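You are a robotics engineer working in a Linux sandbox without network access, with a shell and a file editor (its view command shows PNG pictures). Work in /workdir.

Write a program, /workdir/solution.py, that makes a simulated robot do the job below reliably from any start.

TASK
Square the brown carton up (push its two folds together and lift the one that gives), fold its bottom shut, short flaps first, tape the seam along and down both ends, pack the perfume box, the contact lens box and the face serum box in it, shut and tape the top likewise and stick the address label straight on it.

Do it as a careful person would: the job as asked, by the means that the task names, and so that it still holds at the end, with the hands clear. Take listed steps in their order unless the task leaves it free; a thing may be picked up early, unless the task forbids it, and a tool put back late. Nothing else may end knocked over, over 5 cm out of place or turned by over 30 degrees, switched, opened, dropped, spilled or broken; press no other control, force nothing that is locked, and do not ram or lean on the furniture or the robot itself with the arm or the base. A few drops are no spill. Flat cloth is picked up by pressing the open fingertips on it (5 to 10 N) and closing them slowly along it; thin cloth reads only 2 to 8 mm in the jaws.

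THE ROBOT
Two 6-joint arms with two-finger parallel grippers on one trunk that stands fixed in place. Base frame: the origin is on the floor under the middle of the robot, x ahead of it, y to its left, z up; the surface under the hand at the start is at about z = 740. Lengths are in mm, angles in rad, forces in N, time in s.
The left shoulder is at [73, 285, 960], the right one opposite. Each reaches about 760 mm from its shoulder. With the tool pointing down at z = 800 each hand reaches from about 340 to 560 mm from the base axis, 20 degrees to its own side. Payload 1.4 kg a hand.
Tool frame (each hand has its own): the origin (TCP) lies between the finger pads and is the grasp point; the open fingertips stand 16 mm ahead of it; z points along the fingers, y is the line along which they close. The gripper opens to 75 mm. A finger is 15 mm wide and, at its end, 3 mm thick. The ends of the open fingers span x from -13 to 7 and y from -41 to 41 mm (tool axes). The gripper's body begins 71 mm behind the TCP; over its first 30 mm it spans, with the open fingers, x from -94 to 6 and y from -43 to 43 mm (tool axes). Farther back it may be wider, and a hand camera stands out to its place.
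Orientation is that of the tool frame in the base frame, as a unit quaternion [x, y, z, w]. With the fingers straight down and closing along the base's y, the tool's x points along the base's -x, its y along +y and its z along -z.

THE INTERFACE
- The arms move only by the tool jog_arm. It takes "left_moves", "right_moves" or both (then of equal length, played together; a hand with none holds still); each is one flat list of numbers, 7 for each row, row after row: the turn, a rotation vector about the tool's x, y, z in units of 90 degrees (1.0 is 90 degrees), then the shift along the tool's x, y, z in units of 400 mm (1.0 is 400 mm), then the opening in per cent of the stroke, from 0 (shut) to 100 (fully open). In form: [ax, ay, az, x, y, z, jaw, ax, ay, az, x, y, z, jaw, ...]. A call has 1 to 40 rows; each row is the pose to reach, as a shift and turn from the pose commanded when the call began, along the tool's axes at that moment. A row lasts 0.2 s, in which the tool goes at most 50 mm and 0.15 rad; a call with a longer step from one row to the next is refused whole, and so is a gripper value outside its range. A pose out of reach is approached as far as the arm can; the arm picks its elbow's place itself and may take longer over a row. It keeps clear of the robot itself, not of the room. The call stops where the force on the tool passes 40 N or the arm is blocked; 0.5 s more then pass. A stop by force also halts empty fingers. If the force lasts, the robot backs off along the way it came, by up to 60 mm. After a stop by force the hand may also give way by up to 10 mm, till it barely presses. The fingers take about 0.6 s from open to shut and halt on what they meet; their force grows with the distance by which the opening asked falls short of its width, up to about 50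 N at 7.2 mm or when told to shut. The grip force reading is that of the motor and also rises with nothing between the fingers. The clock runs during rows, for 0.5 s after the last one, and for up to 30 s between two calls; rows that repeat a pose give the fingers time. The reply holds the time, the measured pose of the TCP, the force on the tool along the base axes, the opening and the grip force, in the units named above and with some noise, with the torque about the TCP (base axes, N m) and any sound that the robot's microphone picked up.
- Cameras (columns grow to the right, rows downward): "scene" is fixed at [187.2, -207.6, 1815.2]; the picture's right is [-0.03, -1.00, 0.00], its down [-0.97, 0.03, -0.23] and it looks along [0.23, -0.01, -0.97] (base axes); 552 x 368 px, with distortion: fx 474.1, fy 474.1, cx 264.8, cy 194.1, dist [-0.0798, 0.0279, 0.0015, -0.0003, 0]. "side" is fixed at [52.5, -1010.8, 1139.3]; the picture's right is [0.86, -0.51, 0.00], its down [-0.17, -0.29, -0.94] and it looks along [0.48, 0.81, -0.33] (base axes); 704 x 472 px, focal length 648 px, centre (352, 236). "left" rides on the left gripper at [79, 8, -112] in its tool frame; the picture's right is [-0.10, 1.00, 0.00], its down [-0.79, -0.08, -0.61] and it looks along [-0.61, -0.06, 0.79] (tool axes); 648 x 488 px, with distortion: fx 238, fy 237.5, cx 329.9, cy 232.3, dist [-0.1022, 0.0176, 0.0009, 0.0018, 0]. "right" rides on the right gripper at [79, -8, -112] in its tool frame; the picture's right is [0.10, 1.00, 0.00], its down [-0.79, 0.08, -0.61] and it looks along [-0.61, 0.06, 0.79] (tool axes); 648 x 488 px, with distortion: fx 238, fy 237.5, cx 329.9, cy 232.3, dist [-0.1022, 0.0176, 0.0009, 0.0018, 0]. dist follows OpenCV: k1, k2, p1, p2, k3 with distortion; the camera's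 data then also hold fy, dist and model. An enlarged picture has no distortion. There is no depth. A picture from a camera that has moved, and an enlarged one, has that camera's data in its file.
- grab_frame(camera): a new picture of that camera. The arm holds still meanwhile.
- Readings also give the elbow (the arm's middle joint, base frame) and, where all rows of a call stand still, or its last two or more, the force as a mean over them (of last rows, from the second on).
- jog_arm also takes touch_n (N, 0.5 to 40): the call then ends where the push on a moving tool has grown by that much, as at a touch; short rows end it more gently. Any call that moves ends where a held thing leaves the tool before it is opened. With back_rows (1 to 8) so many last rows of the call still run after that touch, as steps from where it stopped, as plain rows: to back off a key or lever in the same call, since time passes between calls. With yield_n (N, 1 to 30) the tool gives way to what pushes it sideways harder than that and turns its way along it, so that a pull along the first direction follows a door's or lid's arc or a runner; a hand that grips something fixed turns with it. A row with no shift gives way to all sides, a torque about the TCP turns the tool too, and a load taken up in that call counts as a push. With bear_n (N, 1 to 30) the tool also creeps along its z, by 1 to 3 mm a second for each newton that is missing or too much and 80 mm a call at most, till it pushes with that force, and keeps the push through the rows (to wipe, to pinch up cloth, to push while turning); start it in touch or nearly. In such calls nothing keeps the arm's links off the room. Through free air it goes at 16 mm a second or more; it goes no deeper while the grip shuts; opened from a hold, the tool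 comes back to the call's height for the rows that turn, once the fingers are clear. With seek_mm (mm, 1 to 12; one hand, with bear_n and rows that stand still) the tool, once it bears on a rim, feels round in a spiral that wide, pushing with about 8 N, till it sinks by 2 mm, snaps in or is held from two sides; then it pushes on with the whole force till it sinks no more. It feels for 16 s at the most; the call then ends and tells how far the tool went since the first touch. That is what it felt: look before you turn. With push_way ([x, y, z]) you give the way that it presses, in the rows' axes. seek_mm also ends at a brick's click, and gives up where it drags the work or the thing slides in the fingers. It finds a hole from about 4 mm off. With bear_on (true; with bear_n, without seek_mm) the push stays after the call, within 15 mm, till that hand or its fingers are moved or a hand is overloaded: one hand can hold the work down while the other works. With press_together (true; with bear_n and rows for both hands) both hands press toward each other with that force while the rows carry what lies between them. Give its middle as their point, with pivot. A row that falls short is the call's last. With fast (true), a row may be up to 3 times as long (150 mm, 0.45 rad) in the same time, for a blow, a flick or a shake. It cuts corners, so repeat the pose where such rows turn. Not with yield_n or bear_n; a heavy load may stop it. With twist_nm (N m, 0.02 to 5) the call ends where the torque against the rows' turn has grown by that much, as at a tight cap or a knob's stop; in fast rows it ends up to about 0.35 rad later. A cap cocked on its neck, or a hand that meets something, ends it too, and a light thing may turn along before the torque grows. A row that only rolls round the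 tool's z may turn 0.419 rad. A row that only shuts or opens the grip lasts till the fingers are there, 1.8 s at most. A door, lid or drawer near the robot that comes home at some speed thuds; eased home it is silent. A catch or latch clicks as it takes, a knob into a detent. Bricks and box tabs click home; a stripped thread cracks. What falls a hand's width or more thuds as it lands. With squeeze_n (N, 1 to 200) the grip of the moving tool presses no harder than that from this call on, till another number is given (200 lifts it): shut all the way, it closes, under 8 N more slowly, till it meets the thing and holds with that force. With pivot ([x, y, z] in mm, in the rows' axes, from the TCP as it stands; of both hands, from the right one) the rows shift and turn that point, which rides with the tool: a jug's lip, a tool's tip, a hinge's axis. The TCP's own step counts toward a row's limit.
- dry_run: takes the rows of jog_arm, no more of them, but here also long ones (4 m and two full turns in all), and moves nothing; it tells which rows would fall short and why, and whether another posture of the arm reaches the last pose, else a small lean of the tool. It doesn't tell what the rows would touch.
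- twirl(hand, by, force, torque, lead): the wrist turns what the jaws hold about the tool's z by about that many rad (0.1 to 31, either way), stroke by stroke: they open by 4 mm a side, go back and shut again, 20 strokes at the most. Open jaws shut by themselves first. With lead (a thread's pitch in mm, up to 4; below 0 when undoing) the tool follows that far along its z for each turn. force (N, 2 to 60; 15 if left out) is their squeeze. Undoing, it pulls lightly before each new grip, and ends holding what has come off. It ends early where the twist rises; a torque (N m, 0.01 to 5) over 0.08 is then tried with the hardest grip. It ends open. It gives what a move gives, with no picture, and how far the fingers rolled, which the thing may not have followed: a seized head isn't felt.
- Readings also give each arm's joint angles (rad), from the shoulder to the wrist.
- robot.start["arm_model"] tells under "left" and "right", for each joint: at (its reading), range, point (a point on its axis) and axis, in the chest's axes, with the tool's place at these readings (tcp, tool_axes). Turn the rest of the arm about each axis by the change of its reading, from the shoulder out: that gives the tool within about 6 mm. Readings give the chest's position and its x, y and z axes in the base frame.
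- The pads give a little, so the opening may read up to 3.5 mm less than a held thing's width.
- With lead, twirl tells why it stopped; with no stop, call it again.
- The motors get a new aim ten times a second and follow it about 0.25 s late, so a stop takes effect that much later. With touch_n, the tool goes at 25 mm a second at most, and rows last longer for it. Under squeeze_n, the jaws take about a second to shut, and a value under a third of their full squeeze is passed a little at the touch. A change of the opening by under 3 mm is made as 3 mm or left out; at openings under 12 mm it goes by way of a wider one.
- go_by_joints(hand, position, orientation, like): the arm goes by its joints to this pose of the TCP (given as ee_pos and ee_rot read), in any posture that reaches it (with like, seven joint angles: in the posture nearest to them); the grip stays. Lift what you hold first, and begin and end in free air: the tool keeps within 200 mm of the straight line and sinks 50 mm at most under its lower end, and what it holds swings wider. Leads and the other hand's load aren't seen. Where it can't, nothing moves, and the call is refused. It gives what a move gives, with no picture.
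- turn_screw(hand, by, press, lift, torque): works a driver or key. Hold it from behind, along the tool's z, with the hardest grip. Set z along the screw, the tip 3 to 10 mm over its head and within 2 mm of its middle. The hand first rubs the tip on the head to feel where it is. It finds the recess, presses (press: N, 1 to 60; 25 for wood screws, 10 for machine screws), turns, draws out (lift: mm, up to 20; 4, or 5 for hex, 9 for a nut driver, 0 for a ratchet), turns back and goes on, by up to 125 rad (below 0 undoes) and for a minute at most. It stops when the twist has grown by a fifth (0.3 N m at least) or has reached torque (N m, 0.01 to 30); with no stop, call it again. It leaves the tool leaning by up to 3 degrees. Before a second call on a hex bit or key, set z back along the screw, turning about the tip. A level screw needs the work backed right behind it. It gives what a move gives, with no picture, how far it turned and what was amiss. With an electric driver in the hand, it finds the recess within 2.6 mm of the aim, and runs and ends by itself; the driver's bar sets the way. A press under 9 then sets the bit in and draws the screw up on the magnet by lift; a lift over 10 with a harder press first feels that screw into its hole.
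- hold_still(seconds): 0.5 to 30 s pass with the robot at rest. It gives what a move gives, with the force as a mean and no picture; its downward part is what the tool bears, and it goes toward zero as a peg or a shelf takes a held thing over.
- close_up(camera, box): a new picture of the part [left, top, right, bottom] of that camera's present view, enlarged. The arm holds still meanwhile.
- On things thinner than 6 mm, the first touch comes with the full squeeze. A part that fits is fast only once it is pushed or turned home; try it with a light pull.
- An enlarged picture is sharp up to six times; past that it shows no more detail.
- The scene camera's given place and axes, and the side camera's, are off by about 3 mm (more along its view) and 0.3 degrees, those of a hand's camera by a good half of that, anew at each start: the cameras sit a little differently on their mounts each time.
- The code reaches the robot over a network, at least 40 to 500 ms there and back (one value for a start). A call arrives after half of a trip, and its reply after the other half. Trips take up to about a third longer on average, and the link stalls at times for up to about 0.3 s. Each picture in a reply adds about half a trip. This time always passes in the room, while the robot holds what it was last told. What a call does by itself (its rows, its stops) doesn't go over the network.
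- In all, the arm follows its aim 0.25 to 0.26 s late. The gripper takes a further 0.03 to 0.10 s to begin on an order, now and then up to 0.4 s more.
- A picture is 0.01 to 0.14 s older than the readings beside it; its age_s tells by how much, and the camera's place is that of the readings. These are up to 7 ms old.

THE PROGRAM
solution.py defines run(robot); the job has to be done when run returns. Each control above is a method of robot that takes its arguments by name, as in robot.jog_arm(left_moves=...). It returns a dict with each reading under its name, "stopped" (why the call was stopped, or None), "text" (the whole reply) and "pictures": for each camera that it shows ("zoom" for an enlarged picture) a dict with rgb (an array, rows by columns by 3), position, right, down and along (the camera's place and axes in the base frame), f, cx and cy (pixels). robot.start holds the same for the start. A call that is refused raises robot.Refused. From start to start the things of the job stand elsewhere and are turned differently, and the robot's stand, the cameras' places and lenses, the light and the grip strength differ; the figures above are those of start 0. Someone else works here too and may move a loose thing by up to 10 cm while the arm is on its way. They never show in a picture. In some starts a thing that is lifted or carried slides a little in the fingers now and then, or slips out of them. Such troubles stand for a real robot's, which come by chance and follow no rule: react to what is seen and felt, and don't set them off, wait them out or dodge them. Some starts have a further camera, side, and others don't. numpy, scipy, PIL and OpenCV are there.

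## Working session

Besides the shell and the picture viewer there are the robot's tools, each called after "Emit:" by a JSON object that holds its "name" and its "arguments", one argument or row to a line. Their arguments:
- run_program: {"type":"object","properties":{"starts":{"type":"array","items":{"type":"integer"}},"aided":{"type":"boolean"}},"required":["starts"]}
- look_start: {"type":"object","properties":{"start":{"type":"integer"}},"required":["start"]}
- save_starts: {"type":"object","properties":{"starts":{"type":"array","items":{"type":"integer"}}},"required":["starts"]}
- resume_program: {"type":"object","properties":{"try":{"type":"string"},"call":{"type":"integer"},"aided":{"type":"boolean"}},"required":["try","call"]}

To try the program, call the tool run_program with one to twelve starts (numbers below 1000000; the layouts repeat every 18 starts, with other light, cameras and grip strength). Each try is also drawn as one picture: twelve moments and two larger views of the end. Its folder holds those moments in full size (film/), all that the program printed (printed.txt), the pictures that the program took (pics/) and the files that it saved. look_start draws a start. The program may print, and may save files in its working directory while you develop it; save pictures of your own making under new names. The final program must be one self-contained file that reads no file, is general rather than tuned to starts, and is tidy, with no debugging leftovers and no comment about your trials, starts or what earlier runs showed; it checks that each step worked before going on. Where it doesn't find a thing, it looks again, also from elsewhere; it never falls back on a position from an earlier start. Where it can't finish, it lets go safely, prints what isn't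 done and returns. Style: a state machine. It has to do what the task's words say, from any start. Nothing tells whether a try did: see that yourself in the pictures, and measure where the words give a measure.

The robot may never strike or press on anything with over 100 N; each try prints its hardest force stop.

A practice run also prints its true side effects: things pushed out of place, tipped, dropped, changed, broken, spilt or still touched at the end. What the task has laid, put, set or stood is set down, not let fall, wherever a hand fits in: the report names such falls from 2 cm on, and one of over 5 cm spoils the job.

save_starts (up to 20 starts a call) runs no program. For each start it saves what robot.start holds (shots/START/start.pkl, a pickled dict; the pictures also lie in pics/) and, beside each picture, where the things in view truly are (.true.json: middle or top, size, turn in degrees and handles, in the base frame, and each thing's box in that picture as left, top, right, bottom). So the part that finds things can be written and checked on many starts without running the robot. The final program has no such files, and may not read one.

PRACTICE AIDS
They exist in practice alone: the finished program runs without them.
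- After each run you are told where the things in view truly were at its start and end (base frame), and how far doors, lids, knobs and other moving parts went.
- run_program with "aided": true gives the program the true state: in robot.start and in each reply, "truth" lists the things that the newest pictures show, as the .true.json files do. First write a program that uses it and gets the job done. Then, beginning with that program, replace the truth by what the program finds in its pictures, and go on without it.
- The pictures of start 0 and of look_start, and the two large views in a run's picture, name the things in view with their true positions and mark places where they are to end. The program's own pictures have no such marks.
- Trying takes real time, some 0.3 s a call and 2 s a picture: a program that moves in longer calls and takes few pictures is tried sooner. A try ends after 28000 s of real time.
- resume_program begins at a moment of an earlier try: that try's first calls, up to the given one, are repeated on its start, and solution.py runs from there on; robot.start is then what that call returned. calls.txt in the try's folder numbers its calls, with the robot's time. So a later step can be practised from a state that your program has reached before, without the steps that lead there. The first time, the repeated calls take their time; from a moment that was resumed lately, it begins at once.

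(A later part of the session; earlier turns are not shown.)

```bash
cd /workdir; cat dev/fold.py dev/carton.py; cat dev/rig.py
```

```text
# ---------------------------------------------------------------- folding one end

OVERFOLD, ROLLED, GABLE, HALF_SHUT = 150.0, 78.0, 45.0, 30.0


def hold_posture(arms, K, hand, boxes):
    """A pinch from above on the near long flap; at(bend, back)."""
    end, i = K.upper, K.facing(-K.far)

    def at(option, bend, back=0):
        lean, aside, flip = option
        crease, along, way, _ = K.flap(end, i, bend * DEG)
        own = along * np.sign(K.T[:3, :3] @ along @ K.left) * SIDE[hand]
        z = -way * np.cos(lean * DEG) - own * np.sin(lean * DEG)
        return K.T @ placed(frame(z, flip * own), crease + way * (FLAP - 32 + back) + own * aside)

    def steps(at):
        now = K.flaps[end][i] / DEG
        return [(at(*step), boxes, K.without((end, i))) for step in ((now, 50), (now, 0), (-17, 0))]

    return choose(arms, hand, at, choices((35, 45, 25, 55), (40, 55, 25), (1, -1)), steps, 40, 15)


def splay_posture(arms, K, boxes, others):
    """The right fingertips inside the far long flap; at(gap, radius)."""
    end, i = K.upper, K.facing(K.far)

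    def at(option, gap, radius=55):
        lean, pitch, spin, aside = option
        crease, _, way, out = K.flap(end, i)
        R = rot(K.left, -pitch * DEG) @ leaning(-K.left, lean, -K.left) @ rot(Z, -spin * DEG)
        return placed(R, apply(K.T, crease + way * radius - out * (BOARD / 2 + 2 + gap)) - K.left * aside, (-1.5, 0, 16))

    def steps(at):
        return [(at(30, 95), boxes + K.panels(), []), (at(20), boxes, K.without((end, i))),
                (at(-25), boxes, K.without((end, i))), (at(-70, 43), [], [])]

    options = choices((20, 10, 30), (25, 35, 15), (0, 20, -20, 40, -40), (20, 0, 35))
    return choose(arms, RIGHT, at, options, steps, 0, 12, others)


def short_posture(arms, K, hand, boxes, others):
    """Fingertips on a short flap, close to the held long one; at(bend, gap, inset)."""
    end, own = K.upper, SIDE[hand] * K.left
    i, near = K.facing(own), K.facing(-K.far)
    square = K.copy()
    square.skew = np.pi / 2
    square.T = shifted(K.T, K.T[:3, :3] @ (K.wall(near)[0] - square.wall(near)[0]))

    def at(option, bend, gap=0, inset=9):
        first, last, pitch, spin = option
        crease, _, way, out = square.flap(end, i, bend * DEG)
        lean = np.interp(bend, (0, 90, OVERFOLD), (first, last, 4))
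        inset = np.interp(bend, (60, 120), (inset, 20))
        R = rot(K.left, -pitch * DEG) @ leaning(own, lean, -K.far) @ rot(Z, spin * DEG * SIDE[hand])
        return placed(R, apply(square.T, crease + way * 55 + out * (BOARD / 2 + 1.5 + gap)) + K.far * (inset - WIDE / 2), (5, 0, 16))

    def steps(at):
        rest = square.without((end, i), (end, near), (0, near))
        return [(at(0, 30, 20), boxes + K.panels(), [])] + [(at(b), boxes, rest) for b in np.linspace(0, OVERFOLD, 5)]

    return choose(arms, hand, at, choices((40, 30, 50), (25, 15, 30), (-3, -8, 0), (0, 8, -8)), steps, 0, 8, others)


def corner_posture(arms, K, i, boxes, goal=ROLLED):
    """The left hand's pinch on the corner of a long flap; at(bend, back, carton)."""
    end = K.upper

    def at(lean, bend, back=0, carton=K):
        crease, along, way, _ = K.flap(end, i, bend * DEG)
        own = along * np.sign(K.T[:3, :3] @ along @ K.left)
        R = frame(-way * np.cos(lean * DEG) - own * np.sin(lean * DEG), -way)
        return carton.T @ placed(R, crease + way * 56 + own * (FLAP_HALF[0] - 22), (0, 0, 10 + back))

    def steps(at):
        now, rest = K.flaps[end][i] / DEG, K.without((end, i))
        return ([(at(now, 45), boxes, rest), (at(GABLE, 45), boxes, rest)]
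                + [(at(b), boxes, rest) for b in np.linspace(now, goal, 4)])

    return choose(arms, LEFT, at, (80, 72, 86, 64), steps, 4, 6)


def shorts_spare(arms, K, boxes):
    """The least room that the hands have in folding the upper short flaps of a carton that stands there."""
    spare = []
    for hand in HANDS:
        hold = hold_posture(arms, K, hand, boxes)
        others = arms.balls(hand, hold.at(-5), 4)
        spare += [hold.spare - 8, short_posture(arms, K, OTHER[hand], boxes, others).spare - 4]
        if hand == LEFT:
            spare.append(splay_posture(arms, K, boxes, others).spare - 6)
        if min(spare) < -10:
            break
    return min(spare)


def longs_spare(arms, K, boxes):
    """The same for the long flaps that are still upright."""
    K, spare = K.copy(), np.inf
    for i in (K.facing(-K.far), K.facing(K.far)):
        if K.flaps[K.upper][i] < HALF_SHUT * DEG:
            spare = min(spare, corner_posture(arms, K, i, boxes).spare)
            K.flaps[K.upper][i] = GABLE * DEG
    return spare


def pinch(arms, hand, above, on, boxes, opening, squeeze):
    """Takes the board between the fingers."""
    arms.grip(hand, opening, squeeze_n=200)
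    arms.travel(hand, above, boxes, keep=12)
    arms.move(hand, on, speed=70)
    arms.grip(hand, 0, squeeze_n=squeeze)
    note("pinch", hand, arms.gap(hand), arms.miss(hand))
    if not 0.6 < arms.gap(hand) < 6:
        arms.grip(hand, opening, squeeze_n=200)
        arms.move(hand, above, speed=70)
        raise Trouble(f"the {hand} hand didn't get hold of the flap")


def splay(arms, K, hold, boxes):
    """Bends both long flaps outward, so that the short ones pass between them."""
    at = need(splay_posture(arms, K, boxes, arms.balls(LEFT)), "bend the far flap outward")
    arms.grip(RIGHT, 0, squeeze_n=200)
    arms.travel(RIGHT, at(30, 95), boxes + K.panels(), keep=10, guarded=False)
    arms.move(RIGHT, at(15), at(0), speed=60)
    push = [shifted(at(0), d * K.far - d * d / 400 * Z) for d in np.linspace(20, 70 if K.upper == BOTTOM else 58, 4)]
    arms.follow({RIGHT: push, LEFT: [hold(b) for b in (-8, -11, -14, -17)]}, speed=50)
    note("splayed", arms.miss(RIGHT), arms.miss(LEFT))
    arms.follow({RIGHT: push[2::-1] + [at(15), at(30, 95)], LEFT: [hold(b) for b in (-14, -11, -8, -5)]}, speed=70)
    K.flaps[K.upper][K.facing(K.far)] = -2 * DEG


def fold_short(arms, K, hand, boxes):
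    """Pushes a short flap well into the carton and keeps it there, so that it springs back to about level."""
    at = need(short_posture(arms, K, hand, boxes, arms.balls(OTHER[hand])), "fold a short flap")
    i = K.facing(SIDE[hand] * K.left)
    now = min(K.flaps[K.upper][i] / DEG, 70)
    arms.grip(hand, 0, squeeze_n=200)
    arms.travel(hand, at(now, 30, 20), boxes + K.panels(), keep=10, guarded=False)
    for first, last in ((now, 45), (max(now, 45), 90), (90, OVERFOLD)):
        if first < last:
            arms.move(hand, *[at(b) for b in np.linspace(first, last, 5)], speed=50)
            note("short", last, arms.miss(hand), arms.felt(hand, TIP))
    arms.rest(10)
    arms.move(hand, at(130), at(110), at(90), at(70), at(55, 25), speed=60)
    K.flaps[K.upper][i] = 87 * DEG


def fold_shorts(arms, K, hand, boxes):
    """One hand holds the carton by the near long flap while the other folds the short flap on its side."""
    end, near = K.upper, K.facing(-K.far)
    hold = need(hold_posture(arms, K, OTHER[hand], boxes), "hold the carton")
    now = K.flaps[end][near] / DEG
    pinch(arms, OTHER[hand], hold(now, 50), hold(now), boxes + K.panels(), 45, 30)
    arms.move(OTHER[hand], hold(-5), speed=40)
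    K.flaps[end][near] = -5 * DEG
    try:
        if hand == RIGHT:
            splay(arms, K, hold, boxes)
        fold_short(arms, K, hand, boxes)
    finally:
        arms.move(OTHER[hand], hold(-2), speed=40)
        arms.grip(OTHER[hand], 40, squeeze_n=200)
        arms.move(OTHER[hand], hold(-2, 50), speed=80)
        K.flaps[end][near] = -2 * DEG


def fold_long(arms, K, i, boxes):
    """Rolls a long flap down by its corner, so far that it stays half shut."""
    at = need(corner_posture(arms, K, i, boxes), "fold a long flap", -3)
    now = K.flaps[K.upper][i] / DEG
    pinch(arms, LEFT, at(now, 45), at(now), boxes + K.panels(), 30, 35)
    for bend in (12, 24, 36, 48, 60, 70, ROLLED, ROLLED):
        if bend > now:
            arms.press_through({LEFT: [at(bend)]})
            note("long", bend, arms.miss(LEFT), arms.miss(LEFT, at(bend)))
    arms.rest(8)
    arms.press_through({LEFT: [at(65), at(55), at(48)]})
    arms.move(LEFT, at(GABLE), speed=40)
    arms.grip(LEFT, 22, squeeze_n=200)
    arms.move(LEFT, at(GABLE, 45), speed=60)
    K.flaps[K.upper][i] = GABLE * DEG

# ---------------------------------------------------------------- the opened carton

LONG, WIDE, BOARD, FLAP = 210.0, 150.0, 3.6, 76.8
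BOTTOM, LID = -1, 1
END_NAMES = {BOTTOM: "bottom", LID: "top"}
WALL_HALF, FLAP_HALF = (50.4, 46.8), (102.5, 72.0)
HALF = vec(LONG / 2 + BOARD, WALL_HALF[0] + BOARD / 2, WIDE / 2 + BOARD)


class Carton:
    """Pose and shape. Its frame: origin in the middle, x along the long walls, y toward the lid, z from wall 0 to wall 2.

    Walls 0 and 2 are the long ones, 1 (at +x) and 3 the short ones. skew is the angle between walls 0 and 3;
    flaps[end][wall] is 0 in line with the wall and 90 degrees when shut.
    """

    def __init__(self, T, skew=np.pi / 2, flaps=None):
        self.T, self.skew = T, skew
        self.flaps = {end: np.zeros(4) if flaps is None else np.array(flaps[end], float) for end in (BOTTOM, LID)}

    def copy(self, T=None):
        return Carton(self.T if T is None else T, self.skew, self.flaps)

    def wall(self, i):
        """The middle of a wall's board, its direction round the carton and its outward normal, in the carton's frame."""
        slant = vec(np.cos(self.skew), 0, np.sin(self.skew))
        along = (X, slant, -X, -slant)[i]
        out = vec(along[2], 0, -along[0])
        middle = (-WIDE / 2 * slant, LONG / 2 * X, WIDE / 2 * slant, -LONG / 2 * X)[i]
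        return middle + BOARD / 2 * out, along, out

    def flap(self, end, i, angle=None):
        """The middle of a flap's crease, the crease's direction, the flap's direction and its outer normal."""
        middle, along, out = self.wall(i)
        a = self.flaps[end][i] if angle is None else angle
        return (middle + end * WALL_HALF[i % 2] * Y, along,
                end * Y * np.cos(a) - out * np.sin(a), out * np.cos(a) + end * Y * np.sin(a))

    def panels(self):
        """Walls, bottom flaps and lid flaps as boxes in the base frame."""
        boxes = []
        for i in range(4):
            middle, along, out = self.wall(i)
            boxes.append((pose(np.column_stack([along, np.cross(out, along), out]), middle),
                          vec((LONG, WIDE)[i % 2] / 2, WALL_HALF[i % 2], BOARD / 2)))
        for end in (BOTTOM, LID):
            for i in range(4):
                crease, along, way, out = self.flap(end, i)
                boxes.append((pose(np.column_stack([along, np.cross(out, along), out]), crease + way * FLAP / 2),
                              vec(FLAP_HALF[i % 2], FLAP / 2, BOARD / 2)))
        return [(self.T @ T, half) for T, half in boxes]

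    def without(self, *flaps):
        """The panels but for some flaps, each given as (end, wall), and walls, each given as (0, wall)."""
        gone = [{0: 0, BOTTOM: 4, LID: 8}[end] + i for end, i in flaps]
        return [box for k, box in enumerate(self.panels()) if k not in gone]

    @property
    def middle(self):
        return self.T[:3, 3]

    @property
    def left(self):
        """The level direction along the long walls, toward the robot's left."""
        return unit(self.T[:3, 0] * (1, 1, 0)) * np.sign(self.T[1, 0])

    @property
    def far(self):
        return np.cross(self.left, Z)

    @property
    def yaw(self):
        return np.arctan2(self.far[1], self.far[0]) / DEG

    @property
    def lying(self):
        return abs(self.T[2, 1]) < 0.5

    @property
    def upper(self):
        """The end that points up."""
        return LID if self.T[2, 1] > 0 else BOTTOM

    def facing(self, way):
        """The wall that faces that way."""
        return max(range(4), key=lambda i: self.T[:3, :3] @ self.wall(i)[2] @ way)

    def moved(self, x, y, yaw):
        """The same carton at another place on the table."""
        return self.copy(pose(rot(Z, (yaw - self.yaw) * DEG) @ self.T[:3, :3], (x, y, self.T[2, 3])))

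    def set_down(self, T=None):
        """The carton turned as T, and resting on the table."""
        T = self.T if T is None else T
        low = min(B[2, 3] - np.abs(B[2, :3]) @ half for B, half in self.copy(T).panels())
        return self.copy(shifted(T, (TABLE - low) * Z))

# ---- development only
import pickle, time, os, glob, sys, types, traceback
np.set_printoptions(precision=1,suppress=True,linewidth=200)
_m=types.ModuleType("sol");sys.modules["sol"]=_m
for _c in(View,Carton): setattr(_m,_c.__name__,_c);_c.__module__="sol"
_log=open('log.txt','w')
def log(*a): print(*a,file=_log,flush=True)
def note(*a): log('  .',*[round(float(x),2 if abs(x)<1.01 else 1) if isinstance(x,(float,np.floating)) else np.array(x) if isinstance(x,tuple) else x for x in a])
class Spy:
    def __init__(s,r): s.r=r;s.n=0;s.start=r.start;s.truth=r.start.get('truth',[]);s.Refused=r.Refused;s.t=0
    def __getattr__(s,k):
        def f(**kw):
            s.n+=1
            r=getattr(s.r,k)(**kw)
            if r.get('truth'): s.truth=r['truth']
            s.t=r.get('time',s.t)
            if k in('jog_arm','hold_still','go_by_joints'):
                for l in r['text'].split('\n'):
                    if l.strip() and not l.startswith(('stops so far','left_','right_','time','chest','left joints','right joints')): log(f'  .{l[7:]}' if l.startswith('heard') else f'   TEXT[{s.n}] {l[:200]}')
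            return r
        return f
_k=[0]
def keep(view,name):
    _k[0]+=1
    im=(view.rgb if hasattr(view,'rgb') else view)[:,:,::-1].copy();cv2.putText(im,f'{_k[0]} {name}',(5,22),0,.7,(0,255,255),2)
    cv2.imwrite(f'v{_k[0]:03d}_{name}.png',im)
def describe(K): return f"{K.middle[0]:.0f} {K.middle[1]:.0f} {'L' if K.lying else 'SU'[K.upper==LID]} yaw {K.yaw:.0f} skew {K.skew/DEG:.0f} {np.round(K.flaps[K.upper]/DEG).astype(int)}"
def drawn(v,K):
    im=v.rgb.copy()
    for T,half in K.panels()[4:]:
        for p in v.project(apply(T,RIM[::3]*half)): cv2.circle(im,(int(p[0]+.5),int(p[1]+.5)),1,(0,255,0),-1)
    return im
STATES='find_flat calibrate survey clear_table lay_ready square stand_up fold_shorts fold_longs tape check_tape turn_over pack peel_label stick_label tidy'.split()
class Dev(Job):
    def __init__(s,robot,stop=None,resume=None):
        s.stop,s.first=stop,'find_flat'
        if not resume:
            super().__init__(Spy(robot));s.side=View(robot.start['pictures']['side']) if 'side' in robot.start['pictures'] else None;return
        d=pickle.load(open(glob.glob(f'/workdir/runs/{resume[0]}/*_{resume[1]}.ck')[0],'rb'));r=Spy(robot);r.n=d['n']
        s.__dict__.update(d['j']);s.robot=r;s.stop,s.first=stop,d['state']
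        s.arms=Arms.__new__(Arms);s.arms.__dict__.update(d['a']);s.arms.robot=r;s.arms.guard=s.guard if s.edges is not None else None
        s.eyes=Eyes.__new__(Eyes);s.eyes.__dict__.update(d['e']);s.eyes.robot=r;s.eyes.arms=s.arms
    def ck(s,name):
        cut=lambda o:{k:v for k,v in o.__dict__.items() if k not in('robot','arms','eyes','guard')}
        if not s.label_held: pickle.dump(dict(a=cut(s.arms),e=cut(s.eyes),j=cut(s),n=s.robot.n,state=name),open(f'{name}_{s.robot.n}.ck','wb'))
    def run(s):
        state=getattr(s,s.first);n=-1
        while state:
            name=state.__name__
            if s.robot.n!=n: s.ck(name);log(f'{name} n={s.robot.n} t={s.robot.t:.0f} cpu={time.process_time():.0f}')
            n=s.robot.n
            if name==s.stop: s.ck(name);return
            try: state=state()
            except (Trouble,s.robot.Refused) as t:
                log('!!',name,t,[f.name for f in traceback.extract_tb(t.__traceback__)][2:],s.robot.n);s.counts['shots']+=1;s.counts['shots']<3 and s.shot('trouble');state=None if s.stop else s.recover(state,t)
        log('END',s.robot.t,s.undone());s.shot('end')
    def shot(s,tag):
        p=s.K.middle if s.K else vec(400,-100,760);keep(s.eyes.zoom(p,260),tag)
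        if s.side:
            c=s.side.project(p);k=200*s.side.f[0]/np.linalg.norm(s.side.T[:3,3]-p);w,h=s.side.size
            keep(s.robot.close_up(camera='side',box=[int(x) for x in(max(0,c[0]-k*1.5),max(0,c[1]-k),min(w,c[0]+k*1.5),min(h,c[1]+k))])['pictures']['zoom']['rgb'],tag)
    def see(s,*a,**k):
        S=super().see(*a,**k);keep(drawn(S.view,s.K),'see');pickle.dump(((S.view.rgb,S.view.f,S.view.c,S.view.T,S.view.white),s.K),open(f'see{_k[0]:03d}.pkl','wb'))
        T={t['name'].replace('brown carton','c'):t for t in s.robot.truth}
        if T: log('    true',' '.join(sorted(f"{''.join(w[0] for w in k.split()[1:3])}={t['now']:.0f}" for k,t in T.items() if 'now' in t)))
        return S
SNAP=None
def film(J,cams=('scene',)):
    global SNAP
    def f(hand,tag,M=None):
        a=J.arms;note(tag,a.at(hand)[:3,3],'miss',a.miss(hand),'F',a.force(hand),a.gap(hand))
        for c in cams: keep(J.eyes.zoom(J.K.middle,230) if c=='scene' else J.eyes.look(hand if c=='own' else c),tag)
        if M: versus(J,M)
    SNAP=f;return J
def versus(J,M):
    N=('front','right','back','left');names=['brown carton']+[f'brown carton {n} wall' for n in N[1:]]+[f'brown carton {n} {w} flap' for w in('bottom','top') for n in N]
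    T={t['name']:t for t in J.robot.truth}
    log('     ',*[f"{''.join(w[0] for w in k.split()[2:4]) or 'fw'}{np.round(np.array(T[k]['centre'])-b[0][:3,3]).astype(int)}" for b,k in zip(M.panels(),names) if k in T])
```

```bash
cd /workdir; cat dev/sight.py dev/things.py dev/eyes.py; cat dev/fake.py; cat dev/lab.py
```

```text
# ---------------------------------------------------------------- finding the opened carton's shape in a picture

CORNERS = np.array(list(product((-1, 1), repeat=3)), float)
RIM, RIM_WAY = edge_points([(-1, -1, 0), (1, -1, 0), (1, 1, 0), (-1, 1, 0), (-1, -1, 0)], 2 / 14.5)


def covered(view, balls):
    """The pixels that balls cover."""
    mask = np.zeros(view.size[::-1], np.uint8)
    depths = (balls[:, :3] - view.T[:3, 3]) @ view.T[:3, 2]
    for px, radius, depth in zip(view.project(balls[:, :3]), balls[:, 3], depths):
        cv2.circle(mask, tuple(int(v) for v in px), int((radius + 8) * view.f[0] / max(depth, 50)), 1, -1)
    return mask > 0


class Sight:
    """Tells how well a carton's shape explains an enlarged picture."""

    def __init__(self, view, hidden):
        self.view = view
        self.px_mm = view.f[0] / (view.T[2, 3] - TABLE - 100)
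        off = np.linalg.norm(view.chroma - np.float32(BROWN_BOARD), axis=2) / np.linalg.norm(BROWN_BOARD)
        self.brown = np.where(hidden | (view.grey < 0.1), 0, np.clip((0.62 - off) * 6, -1, 1)).astype(np.float32)
        for colour in (PINK, BLUE, GREEN):
            self.brown[cv2.dilate(view.mask(colour).astype(np.uint8), np.ones((5, 5))) > 0] = 0
        lit = np.percentile(view.grey[self.brown > 0], 75) if self.brown.max() > 0 else 1.0
        self.deep = np.where(hidden, 0, np.maximum(np.clip((0.6 - view.grey / lit) * 10, -1, 1), -self.brown)).astype(np.float32)
        logs = np.log(view.level + 0.08)
        dx, dy = (cv2.Sobel(logs, -1, *order) / 8 for order in ((1, 0), (0, 1)))
        self.slopes = cv2.GaussianBlur(np.dstack([(a * b).mean(2) for a, b in ((dx, dx), (dx, dy), (dy, dy))]), (0, 0), self.px_mm)
        self.open = (~hidden).astype(np.float32)

    def fill(self, shapes):
        """The pixels that the hulls of some sets of points cover."""
        mask = np.zeros(self.brown.shape, np.uint8)
        for px in self.view.project(shapes):
            cv2.fillConvexPoly(mask, cv2.convexHull((px * 16).astype(np.int32)), 1, shift=4)
        return mask

    def outline(self, K, T, half):
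        """The pixels that the carton covers, and those where its inside shows down to the lower creases."""
        corners = np.einsum("pij,pcj->pci", T[:, :3, :3], CORNERS * half[:, None]) + T[:, None, :3, 3]
        upper, lower = (corners[4:8], corners[8:]) if K.upper == BOTTOM else (corners[8:], corners[4:8])
        front, walls = self.fill(np.vstack([corners[:4], upper])), corners[:4].reshape(-1, 3)
        whole = front | self.fill(lower) | self.fill(walls[None])
        return whole, self.fill(walls[walls[:, 2] < K.middle[2]][None]) & (1 - front) * (not K.lying)

    def rims(self, T, half):
        """For points round each panel: how clear an edge the picture has there, and whether they are in view."""
        points = np.einsum("pij,pcj->pci", T[:, :3, :3], RIM * half[:, None]) + T[:, None, :3, 3]
        px = self.view.project(points)
        tangent = self.view.project(points + np.einsum("pij,cj->pci", T[:, :3, :3], RIM_WAY)) - px
        length = np.linalg.norm(tangent, axis=2) + 1e-6
        u, v = tangent[..., 1] / length, -tangent[..., 0] / length
        xx, xy, yy = np.moveaxis(self.view.at(self.slopes, px), 2, 0)
        across = np.sqrt(np.maximum(xx * u * u + 2 * xy * u * v + yy * v * v, 0)) * self.px_mm
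        eye = np.einsum("pji,pj->pi", T[:, :3, :3], self.view.T[:3, 3] - T[:, :3, 3])
        local = np.einsum("qji,pcqj->pcqi", T[:, :3, :3], points[:, :, None] - T[:, :3, 3])
        share = local[..., 2] / (local[..., 2] - eye[:, 2] + 1e-9)
        hit = local[..., :2] + share[..., None] * (eye[:, :2] - local[..., :2])
        behind = (share > 1e-3) & (share < 1) & (np.abs(hit) < half[:, :2] + 1).all(3)
        weight = ~behind.any(2) * self.view.at(self.open, px) * length / self.px_mm * (np.abs(RIM_WAY) @ half.T).T / 7
        return across / (across + 0.05), weight

    def score(self, K):
        T, half = (np.array(a) for a in zip(*K.panels()))
        whole, inside = self.outline(K, T, half)
        area = (cv2.sumElems(self.brown * whole)[0] + 0.3 * cv2.sumElems(self.deep * inside)[0]) / self.px_mm ** 2
        clear, weight = self.rims(T[4:], half[4:])
        return area + 8 * ((clear - 0.4) * weight).sum()

    def agreement(self, K):
        """The share of the brown near the carton that its outline covers, less the share of that outline that isn't brown."""
        mask, _ = self.outline(K, *(np.array(a) for a in zip(*K.panels())))
        size = int(24 * self.px_mm) | 1
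        ring = cv2.dilate(mask, np.ones((size, size), np.uint8)) > mask
        rim = mask > cv2.erode(mask, np.ones((size, size), np.uint8))
        return (self.brown[rim].sum() - self.brown[ring].sum()) / (np.abs(self.brown[rim | ring]).sum() + 1)


def varied(K, x):
    """The carton shifted by x[0:2], turned by x[2], skewed by x[3], and with its upper flaps bent by x[4:8] (mm, degrees)."""
    N = K.copy(slid(K.T, vec(x[0], x[1], x[2] * DEG + 1e-9)))
    N.skew = K.skew + x[3] * DEG
    N.flaps[K.upper] += np.asarray(x[4:]) * DEG
    return N.set_down() if K.lying else N


def fit_carton(sight, K, spread):
    """The shape that explains the picture best, within about spread (as in varied) of K."""
    spread = np.array(spread, float)
    free = np.flatnonzero(spread)

    def value(x):
        return sight.score(varied(K, x)) - 60 * ((x[free] / spread[free]) ** 2).sum()

    def climb(x, steps, sizes):
        top = value(x)
        for size, count in sizes:
            for _ in range(8):
                before = top
                for step in steps:
                    wide = 1 if step[:3].any() else count
                    for trial in [x + n * size * step for n in range(-wide, wide + 1) if n]:
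                        trial_value = value(trial)
                        if trial_value > top:
                            top, x = trial_value, trial
                if top - before < 5:
                    break
        return top, x

    single = list(np.eye(8)[free] * vec(1, 1, 0.6, 1, 1, 1, 1, 1))
    upright = (spread[4:] > 0) & (K.flaps[K.upper] < 60 * DEG)
    rims_kept = [np.r_[way[:2], 0, 0, upright * [K.T[:3, :3] @ K.wall(i)[2] @ way / (FLAP * DEG) for i in range(4)]]
                 for way in (X, Y)]
    _, rough = climb(np.zeros(8), single[:3], ((16, 1), (6, 1), (3, 1)))
    starts = [rough + np.r_[8 * way[:2], np.zeros(6)] for way in (0 * X, K.far, -K.far, K.left, -K.left)]
    _, x = max((climb(x, (single + rims_kept)[::-1], ((3, 8), (2, 1))) for x in starts), key=lambda found: found[0])
    top, x = climb(x, single + rims_kept, ((2, 4), (1, 1), (0.5, 1)))
    return varied(K, x), top


def rough_cartons(sight, K):
    """For the carton as it stood, and toppled either way: the place and yaw on the table that explain the picture best."""
    count, _, sizes, middles = cv2.connectedComponentsWithStats((sight.brown > 0.5).astype(np.uint8))
    if count < 2:
        return [K]
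    found = []
    for turn in (0, 1, -1):
        M = K.set_down(turned(K.T, K.left, turn * np.pi / 2 + 1e-9, K.middle))
        x, y, _ = sight.view.on_level(middles[1 + np.argmax(sizes[1:, cv2.CC_STAT_AREA])], M.middle[2] + 20)[0]
        found.append(max((M.moved(x, y, yaw) for yaw in range(-84, 85, 12)), key=sight.score))
    return found


def displaced(sight, K):
    """Whether the picture is clearly better explained by the carton standing somewhat elsewhere."""
    steps = [(far * np.cos(a), far * np.sin(a), 0) for far in (24, 60) for a in np.arange(8) * np.pi / 4] + [(0, 0, 14), (0, 0, -14)]
    return max(sight.score(varied(K, np.r_[step, np.zeros(5)])) for step in steps) > sight.score(K) + 800

# ---------------------------------------------------------------- the table, the goods and the label in pictures

GOODS = {"face serum box": (GREEN, vec(92, 34, 34)), "contact lens box": (BLUE, vec(96, 44, 26)),
         "perfume box": (PINK, vec(88, 46, 36))}
# The label's frame: origin in its middle, x along it away from the end that overhangs its feeder, z up.
LABEL_HALF, LABEL_LEVEL, FEEDER = vec(50, 30), 815.0, (vec(33, 0, -37.5), vec(60, 59, 37.5))


def shows(view, mask, points):
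    """The share of the points in view that lie in a mask, and the share that are in view."""
    px = view.project(points)
    px = px[view.inside(px, 1)].round().astype(int)
    if view.hidden is not None:
        px = px[~view.hidden[px[:, 1], px[:, 0]]]
    return mask[px[:, 1], px[:, 0]].sum() / max(len(px), 1), len(px) / len(points)


def face(T, x0, x1, y0, y1, z):
    """Points on a rectangle of a thing."""
    return apply(T, [(x, y, z) for x in np.linspace(x0, x1, 12) for y in np.linspace(y0, y1, 7)])


def bare_table(view):
    return (np.linalg.norm(view.chroma, axis=2) < 0.09) & (view.grey > 0.74)


def table_edges(view):
    """The x of the table's front edge and the y of its left one, or of where it goes out of sight."""
    plan = Plan(view, TABLE, 4.0, (120, -700), (700, 560))
    bare = (plan.of(bare_table(view)) > 0.5) & plan.seen
    bare = cv2.morphologyEx(bare.astype(np.uint8), cv2.MORPH_OPEN, np.ones((4, 4), np.uint8))
    _, labels, stats, _ = cv2.connectedComponentsWithStats(bare)
    bare = stats[labels, 4] * (labels > 0) > 500
    fronts, lefts = bare.argmax(1)[bare.any(1)], len(bare) - bare[::-1].argmax(0)[bare.any(0)]
    return plan.origin[:2] + plan.step * vec(np.percentile(fronts, 25), np.percentile(lefts, 70))


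def guess_good(view, name, floor=TABLE, low=(150, -480), high=(720, 520)):
    """A box's pose and half sizes, roughly."""
    colour, size = GOODS[name]
    mask, (a, b) = view.mask(colour), size[:2] / 2
    parts = [(mask, oblong(-a, a, -b, b), 1.6), (mask, oblong(-a - 20, a + 20, -b - 20, b + 20), -1.2)]
    B, value = Plan(view, floor + size[2] * 0.7, 2.5, low, high).match(parts, np.arange(0, 180, 6) * DEG)
    return (pose(B[:3, :3], (*B[:2, 3], floor + size[2] / 2)), size / 2) if value > 0.3 else None


def fit_good(view, name, box):
    """The box as it lies, on its broad side or on its narrow one, and the share of its outline that was found."""
    colour, size = GOODS[name]
    floor, fits = box[0][2, 3] - box[1][2], []
    for half, bonus in ((size / 2, 0.1), (size[[0, 2, 1]] / 2, 0)):
        B = pose(box[0][:3, :3], (*box[0][:2, 3], floor + half[2]))
        edges = box_edges(np.zeros(3), half, apply(inv(B), view.T[:3, 3]), 3.0)
        x, share, _ = fit_edges(view, edges, view.tint(colour), lambda x: inv(slid(B, x)) @ view.T, (1, 1, 0.02), (24, 12, 6, 4), 0.08)
        fits.append((share + bonus, (slid(B, x), half), share))
    return max(fits, key=lambda fit: fit[0])[1:]


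def guess_label(view):
    """The label on its dark feeder, roughly."""
    dark, white = view.grey < 0.42, (view.grey > 0.6) & (np.linalg.norm(view.chroma, axis=2) < 0.15)
    parts = [(dark, oblong(-22, 88, 36, 54), 0.3), (dark, oblong(-22, 88, -54, -36), 0.3), (dark, oblong(56, 88, -54, 54), 0.3),
             (white, oblong(-46, 46, -26, 26), 0.5)]
    L, value = Plan(view, LABEL_LEVEL, 3.0, (300, -350), (780, 420)).match(parts, np.arange(-72, 73, 4) * DEG)
    return shifted(L, (LABEL_LEVEL - TABLE) * Z) if value > 1.1 else None


def fit_label(view, L, image, outline):
    """The label's pose from some of its outline, and the share of that which was found."""
    points, along = edge_points([(*corner, 0) for corner in outline], 2.5)
    x, share, _ = fit_edges(view, (points, along, np.cross(along, Z)), image, lambda x: inv(slid(L, x)) @ view.T,
                            (1, 1, 0.02), (16, 8, 4), 0.15)
    return slid(L, x), share


def fit_fed_label(view, L):
    """As fit_label, from the edges that stand out against the feeder."""
    a, b = LABEL_HALF
    solid = cv2.morphologyEx(view.grey, cv2.MORPH_CLOSE, np.ones((7, 7), np.uint8))
    return fit_label(view, L, solid, ((-15, -b), (a, -b), (a, b), (-15, b)))


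def feeder_box(L):
    return L @ pose(np.eye(3), FEEDER[0]), FEEDER[1]

# ---------------------------------------------------------------- cameras and calibration

FIX_SPREAD = np.r_[np.full(6, 2.5 * DEG), 10, 10, 6]
MODEL_SPREAD = np.r_[np.full(3, 0.25 * DEG), np.full(3, 1.2)]


class Eyes:
    """Takes pictures and gives each its camera's true pose."""

    def __init__(self, robot, arms):
        self.robot, self.arms = robot, arms
        pictures = robot.start["pictures"]
        self.mount = {h: inv(arms.raw(h)) @ View(pictures[h]).T for h in HANDS}
        self.lens = {name: View(pictures[name]) for name in (*HANDS, "scene")}
        self.white = {}

    def look(self, camera):
        reply = self.robot.grab_frame(camera=camera)
        data = reply["pictures"][camera]
        if camera not in HANDS:
            view = View(data)
            self.white[camera] = view.white
            return view
        raw = View(data, white=np.ones(3)).T @ inv(self.mount[camera])
        view = View(data, self.arms.true(camera, raw) @ self.mount[camera])
        view.raw, view.mount = raw, self.mount[camera]
        view.hidden = own_hand(view, self.arms.gap(camera))
        return view

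    def zoom(self, point, radius):
        """An enlarged scene picture round a point."""
        lens = self.lens["scene"]
        middle = lens.project(point)
        half = radius * lens.f[0] / np.linalg.norm(lens.T[:3, 3] - point) * vec(1.3, 1)
        box = np.r_[np.maximum(middle - half, 0), np.minimum(middle + half, lens.size)]
        reply = self.robot.close_up(camera="scene", box=[int(v) for v in box])
        return View(reply["pictures"]["zoom"], white=self.white["scene"])

    def sight(self, point):
        """An enlarged picture for finding the carton in, but for what the arms hide."""
        view = self.zoom(point, 200)
        balls = []
        for hand in HANDS:
            _, joints, _ = chain(hand, self.arms.solve(hand, self.arms.at(hand))[0])
            balls += [self.arms.balls(hand), [np.r_[joints[1] + s * (joints[2] - joints[1]), 45] for s in np.linspace(0, 1, 6)]]
        return Sight(view, covered(view, np.vstack(balls)))

    def go_looking(self, hand, point, way, distances, boxes):
        """Takes the hand to where its camera sees a point, looking about that way."""
        arms, others = self.arms, self.arms.balls(OTHER[hand])
        tilts = [np.eye(3)] + [rot(axis, a * DEG) for a in (15, 30) for axis in (-Y, X, -X, Y)]
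        for tilt, distance, yaw in choices(tilts, distances, sorted(range(-180, 180, 20), key=abs)):
            sight = tilt @ unit(way)
            T = pose(frame(sight, rot(Z, yaw * DEG + 0.01) @ -Y) @ rot(X, -0.3), point - sight * distance) @ inv(self.mount[hand])
            if arms.solve(hand, T)[1] > 0.1 and arms.room(hand, T, boxes, others, STROKE) > 25:
                arms.grip(hand, STROKE, squeeze_n=200)
                return arms.travel(hand, T, boxes, guarded=False)
        raise Trouble(f"the {hand} camera can't get a view")

    def viewpoints(self, hand, middle, boxes, count=7):
        """Poses from which the hand's camera sees a point, unlike enough to tell all joint offsets apart."""
        arms, others = self.arms, self.arms.balls(OTHER[hand])
        poses = []
        for _ in range(4000):
            R = down(*arms.random.uniform((-100, -40, -55), (100, 40, 55)))
            sight = R @ unit(vec(-0.33, 0, 1.0))
            T = placed(R, middle - sight * arms.random.uniform(250, 360), self.mount[hand][:3, 3])
            if sight[2] < -0.6 and 200 < T[0, 3] < 540 and arms.solve(hand, T)[1] > 0.15:
                if arms.room(hand, T, boxes, others) > 60:
                    poses.append((T, self.sensitivity(hand, T)))
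            if len(poses) == 60:
                break
        known, chosen = np.eye(9), []
        for _ in range(min(count, len(poses))):
            T, J = poses.pop(int(np.argmax([np.linalg.slogdet(known + J.T @ J)[1] for _, J in poses])))
            known += J.T @ J
            chosen.append(T)
        return sorted(chosen, key=lambda T: arms.solve(hand, T)[0][5])

    def sensitivity(self, hand, T):
        base = self.arms.true(hand, T, np.zeros(9)) @ self.mount[hand]
        moved = [self.arms.true(hand, T, step) @ self.mount[hand] for step in np.diag(FIX_SPREAD) / 10]
        return np.array([difference(base, M) / MODEL_SPREAD for M in moved]).T * 10

    def calibrate(self, hand, sights):
        """Fits the arm's offsets to sights: (tool pose read, camera pose seen, that fit's normal matrix).

        Returns each sight's misfit.
        """
        spreads = [np.linalg.inv(normal / 9 + 1e-6 * np.eye(6)) + np.diag(MODEL_SPREAD ** 2) for _, _, normal in sights]
        weights = [np.linalg.inv(np.linalg.cholesky(spread)) for spread in spreads]

        def misses(x):
            rows = [weight @ difference(seen, self.arms.true(hand, raw, x * FIX_SPREAD) @ self.mount[hand])
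                    for (raw, seen, _), weight in zip(sights, weights)]
            return np.concatenate(rows + [x])

        fit = least_squares(misses, self.arms.fix[hand] / FIX_SPREAD, loss="soft_l1", f_scale=2.0)
        self.arms.fix[hand] = fit.x * FIX_SPREAD
        return np.linalg.norm(fit.fun[:-9].reshape(-1, 6), axis=1)


def difference(A, B):
    """The turn and shift that lead from A to B, in A's axes."""
    D = inv(A) @ B
    return np.r_[rotvec(D[:3, :3]), D[:3, 3]]
#!/usr/bin/env python3
"""fake.py layouts...: the whole job on an ideal kinematic robot; perception is stubbed."""
import sys,os
from multiprocessing import Pool
def one(i):
    os.system(f'rm -rf /tmp/fake{i}');os.makedirs(f'/tmp/fake{i}',exist_ok=True);os.chdir(f'/tmp/fake{i}')
    G={'__name__':'sol_'};exec(compile(open('/workdir/solution.py').read(),'solution.py','exec'),G);globals().update(G)
    import json
    T={t['name']:t for f in glob.glob(f'/workdir/shots/{i}/pics/*.true.json') for t in json.load(open(f))['things']}
    S=pickle.load(open(f'/workdir/shots/{i}/start.pkl','rb'));v=View(S['pictures']['scene'])
    N=('front','right','back','left');names=['brown carton']+[f'brown carton {n} wall' for n in N[1:]]+[f'brown carton {n} {w} flap' for w in('bottom','top') for n in N]
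    A,B=(np.array(x,float) for x in zip(*[(b[0][:3,3],T[k]['centre']) for b,k in zip(opened(np.eye(4)).panels(),names) if k in T]))
    a0,b0=A-A.mean(0),B-B.mean(0);yaw=np.arctan2((a0[:,0]*b0[:,1]-a0[:,1]*b0[:,0]).sum(),(a0[:,:2]*b0[:,:2]).sum());R=rot(Z,yaw);C=pose(R,(*(B.mean(0)-R@A.mean(0))[:2],TABLE))
    guns={9:(481,-605,8),13:(440,-480,15),14:(430,-500,0),17:(476,-691,12),16:(464,-441,30)}
    class Fake:
        class Refused(Exception): pass
        start=S
        def read(s):
            r={'stopped':None,'text':'heard: rip snap'*0,'time':round(s.t,1)}
            for h,T in s.T.items(): r[h+'_ee_pos']=T[:3,3];r[h+'_ee_rot']=Rot.from_matrix(T[:3,:3]).as_quat();r[h+'_finger_gap']=s.gap[h];r[h+'_wrist_force']=[0,0,0]
            return r
        def jog_arm(s,**k):
            for h in s.T:
                if h+'_moves' in k:
                    rows=np.reshape(k[h+'_moves'],(-1,7));T0=last=s.T[h]
                    for r in rows:
                        T=T0@pose(Rot.from_rotvec(r[:3]*np.pi/2).as_matrix(),r[3:6]*400);d,an=apart(T,last);last=T;assert d<=50 and an<=.15,(d,an)
                    s.T[h]=T;q=k.get('squeeze_n',200);s.gap[h]=max(rows[-1,6]*.75,2*s.job.goods[s.job.good_held[0]][1][1] if q==8 else 2 if q<200 else 0)
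            s.t+=.2*len(rows)+.7;return s.read()
        def hold_still(s,seconds): s.t+=seconds;return s.read()
    edges=table_edges(v);G['table_edges']=lambda v:edges;G['HANDLE_GAP']=(-1,80);G['fit_gun']=lambda v,g,*a:(g,1);G['fit_grip']=lambda v,g,*a:(g,1);G['fit_good']=lambda v,n,b:(b,1)
    G['seam_taped']=G['tail_taped']=G['label_slant']=lambda *a:1;G['shows']=lambda v,m,p:(float(p[:,0].min()>edges[0] and p[:,1].max()<edges[1]),1);G['keep']=lambda *a:0;G['bare_table']=lambda v:0
    G['packed']=lambda *a:list(GOODS)[:len(J.inside)+1]
    Eyes.look=Eyes.zoom=lambda *a:v;Arms.heard=property(lambda s:'rip snap',lambda s,x:0)
    ex=Arms.exerting
    def exerting(s,h,T,*p):
        f=sys._getframe()
        while f:
            if f.f_code.co_name=='choose' or f.f_code.co_name.endswith('_spare'): return ex(s,h,T,*p)
            f=f.f_back
        if s.solve(h,ex(s,h,T,*p))[1]<0: raise Trouble('loaded aim out of reach')
        return T
    Arms.exerting=exerting;Taper.reach=lambda s,*a:s.lead(*a[:3])
    class Off(Dev):
        def see(s,*a,**k): s.park();return Sight.__new__(Sight)
        def guard(s): pass
        def shot(s,t): pass
        def see_flat(s): s.park();s.K=s.K or opened(C)
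        def calibrate(s): return s.survey
        def see_gun(s):
            s.park()
            if s.G is None: s.G=pose(rot(Z,guns[i][2]*DEG+1e-9),(*guns[i][:2],TABLE)) if i in guns else guess_gun(v)
        def see_label(s): t=T['address label'];s.L=pose(rot(Z,(t['yaw']+90)*DEG+1e-9),t['centre'])
        def see_good(s,n): s.park();t=T[n];s.goods.setdefault(n,(pose(rot(Z,t['yaw']*DEG),t['centre']),GOODS[n][1]/2))
        def recover(s,*a): return None
    Sight.view=v
    nd=G['need']
    def need_(p,what,least=0.):
        if p.spare<least: log('!! need',what,round(p.spare),p.at and p.at.args)
        return nd(p,what,least)
    G['need']=need_
    F=Fake();J=F.job=Off(F);F.T={h:J.arms.sent[h].copy() for h in HANDS};F.gap={h:75 for h in HANDS};F.t=0
    try: J.run()
    except Exception: log('!!',traceback.format_exc()[-600:])
    L=open('log.txt').read().split('\n')
    if os.environ.get('V'): return '\n'.join(l for l in L if not l.startswith(('  . fold','  . roller','  . swing','  . long','  . short')))
    return f'{i} cpu {time.process_time():.0f} sim {F.t:.0f} '+' | '.join(l.replace('  . ','') for l in L if l.startswith('!!') or l.startswith(('  . place','  . gun goal','  . aside')) and float(l.split()[-1])<0)
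with Pool(min(os.cpu_count(),9),maxtasksperchild=1) as p:
    for r in p.imap(one,[int(x) for x in sys.argv[1:]] or range(18)): print(r,flush=True)
"""offline: all modules, ideal arms"""
import os,sys,types,numpy as np
os.makedirs('/tmp/fake',exist_ok=True);_d=os.getcwd();os.chdir('/tmp/fake')
_src=open('/workdir/solution.py').read()
exec(compile(_src,'solution.py','exec'),globals());os.chdir(_d)
import pickle,json,glob
class _R: start=pickle.load(open('/workdir/shots/8/start.pkl','rb'))
a=Arms(_R())
def truth(i):
    T={}
    for f in glob.glob(f'/workdir/shots/{i}/pics/*.true.json'):
        for t in json.load(open(f))['things']: T[t['name']]=t
    return T
def seen(f):
    (rgb,fo,c,T,white),K=pickle.load(open(f,'rb'))
    v=View(dict(rgb=rgb,f=fo[0],fy=fo[1],cx=c[0]+.5,cy=c[1]+.5),T,white)
    return Sight(v,np.zeros(rgb.shape[:2],bool)),K
def tile(ims,n,w=500):
    ims=[cv2.resize(i if i.ndim==3 else np.dstack([i]*3),(w,w*3//4),interpolation=cv2.INTER_AREA) for i in ims]
    ims+=[np.zeros_like(ims[0])]*(-len(ims)%n)
    cv2.imwrite('/tmp/a.png',np.vstack([np.hstack(ims[i:i+n]) for i in range(0,len(ims),n)])[:,:,::-1])
def ck(f):
    d=pickle.load(open(glob.glob(f)[0],'rb'));J=Job.__new__(Job);J.__dict__.update(d['j']);J.arms=Arms.__new__(Arms);J.arms.__dict__.update(d['a']);return J
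def why(arms,hand,steps,gap,others=None):
    for n,(T,avoid,touch) in enumerate(steps):
        q,m=arms.solve(hand,T);b=arms.balls(hand,T,gap);depth=(b[:,:3]-T[:3,3])@T[:3,2]+b[:,3];hind=(depth<-12)|(np.arange(len(b))>=2*len(FINGER))
        def w(bs,bx):
            if not bx: return '-'
            D=np.array([box_distance(*x,bs) for x in bx]);i,j=np.unravel_index(D.argmin(),D.shape);return f'{D.min():.0f}(box{i},ball{j})'
        print(' ',n,f'reach {m/DEG*2-6:.0f} j{np.minimum(q-Q_LOW,Q_HIGH-q).argmin()}','avoid',w(b,avoid),'touch',w(b[hind],touch+[TOP]),f'own {arms.own_room(hand,T,b):.0f}','' if others is None else round(ball_clearance(b,others)-10))
_choose=choose
def explain(f):
    global choose
    def c(arms,hand,at,options,steps,gap,enough,others=None):
        p=_choose(arms,hand,at,options,steps,gap,enough,others);print(hand,p.at and p.at.args,round(p.spare,1));p.at and why(arms,hand,steps(p.at),gap,others);return p
    choose=c
    try: return f()
    finally: choose=_choose
```

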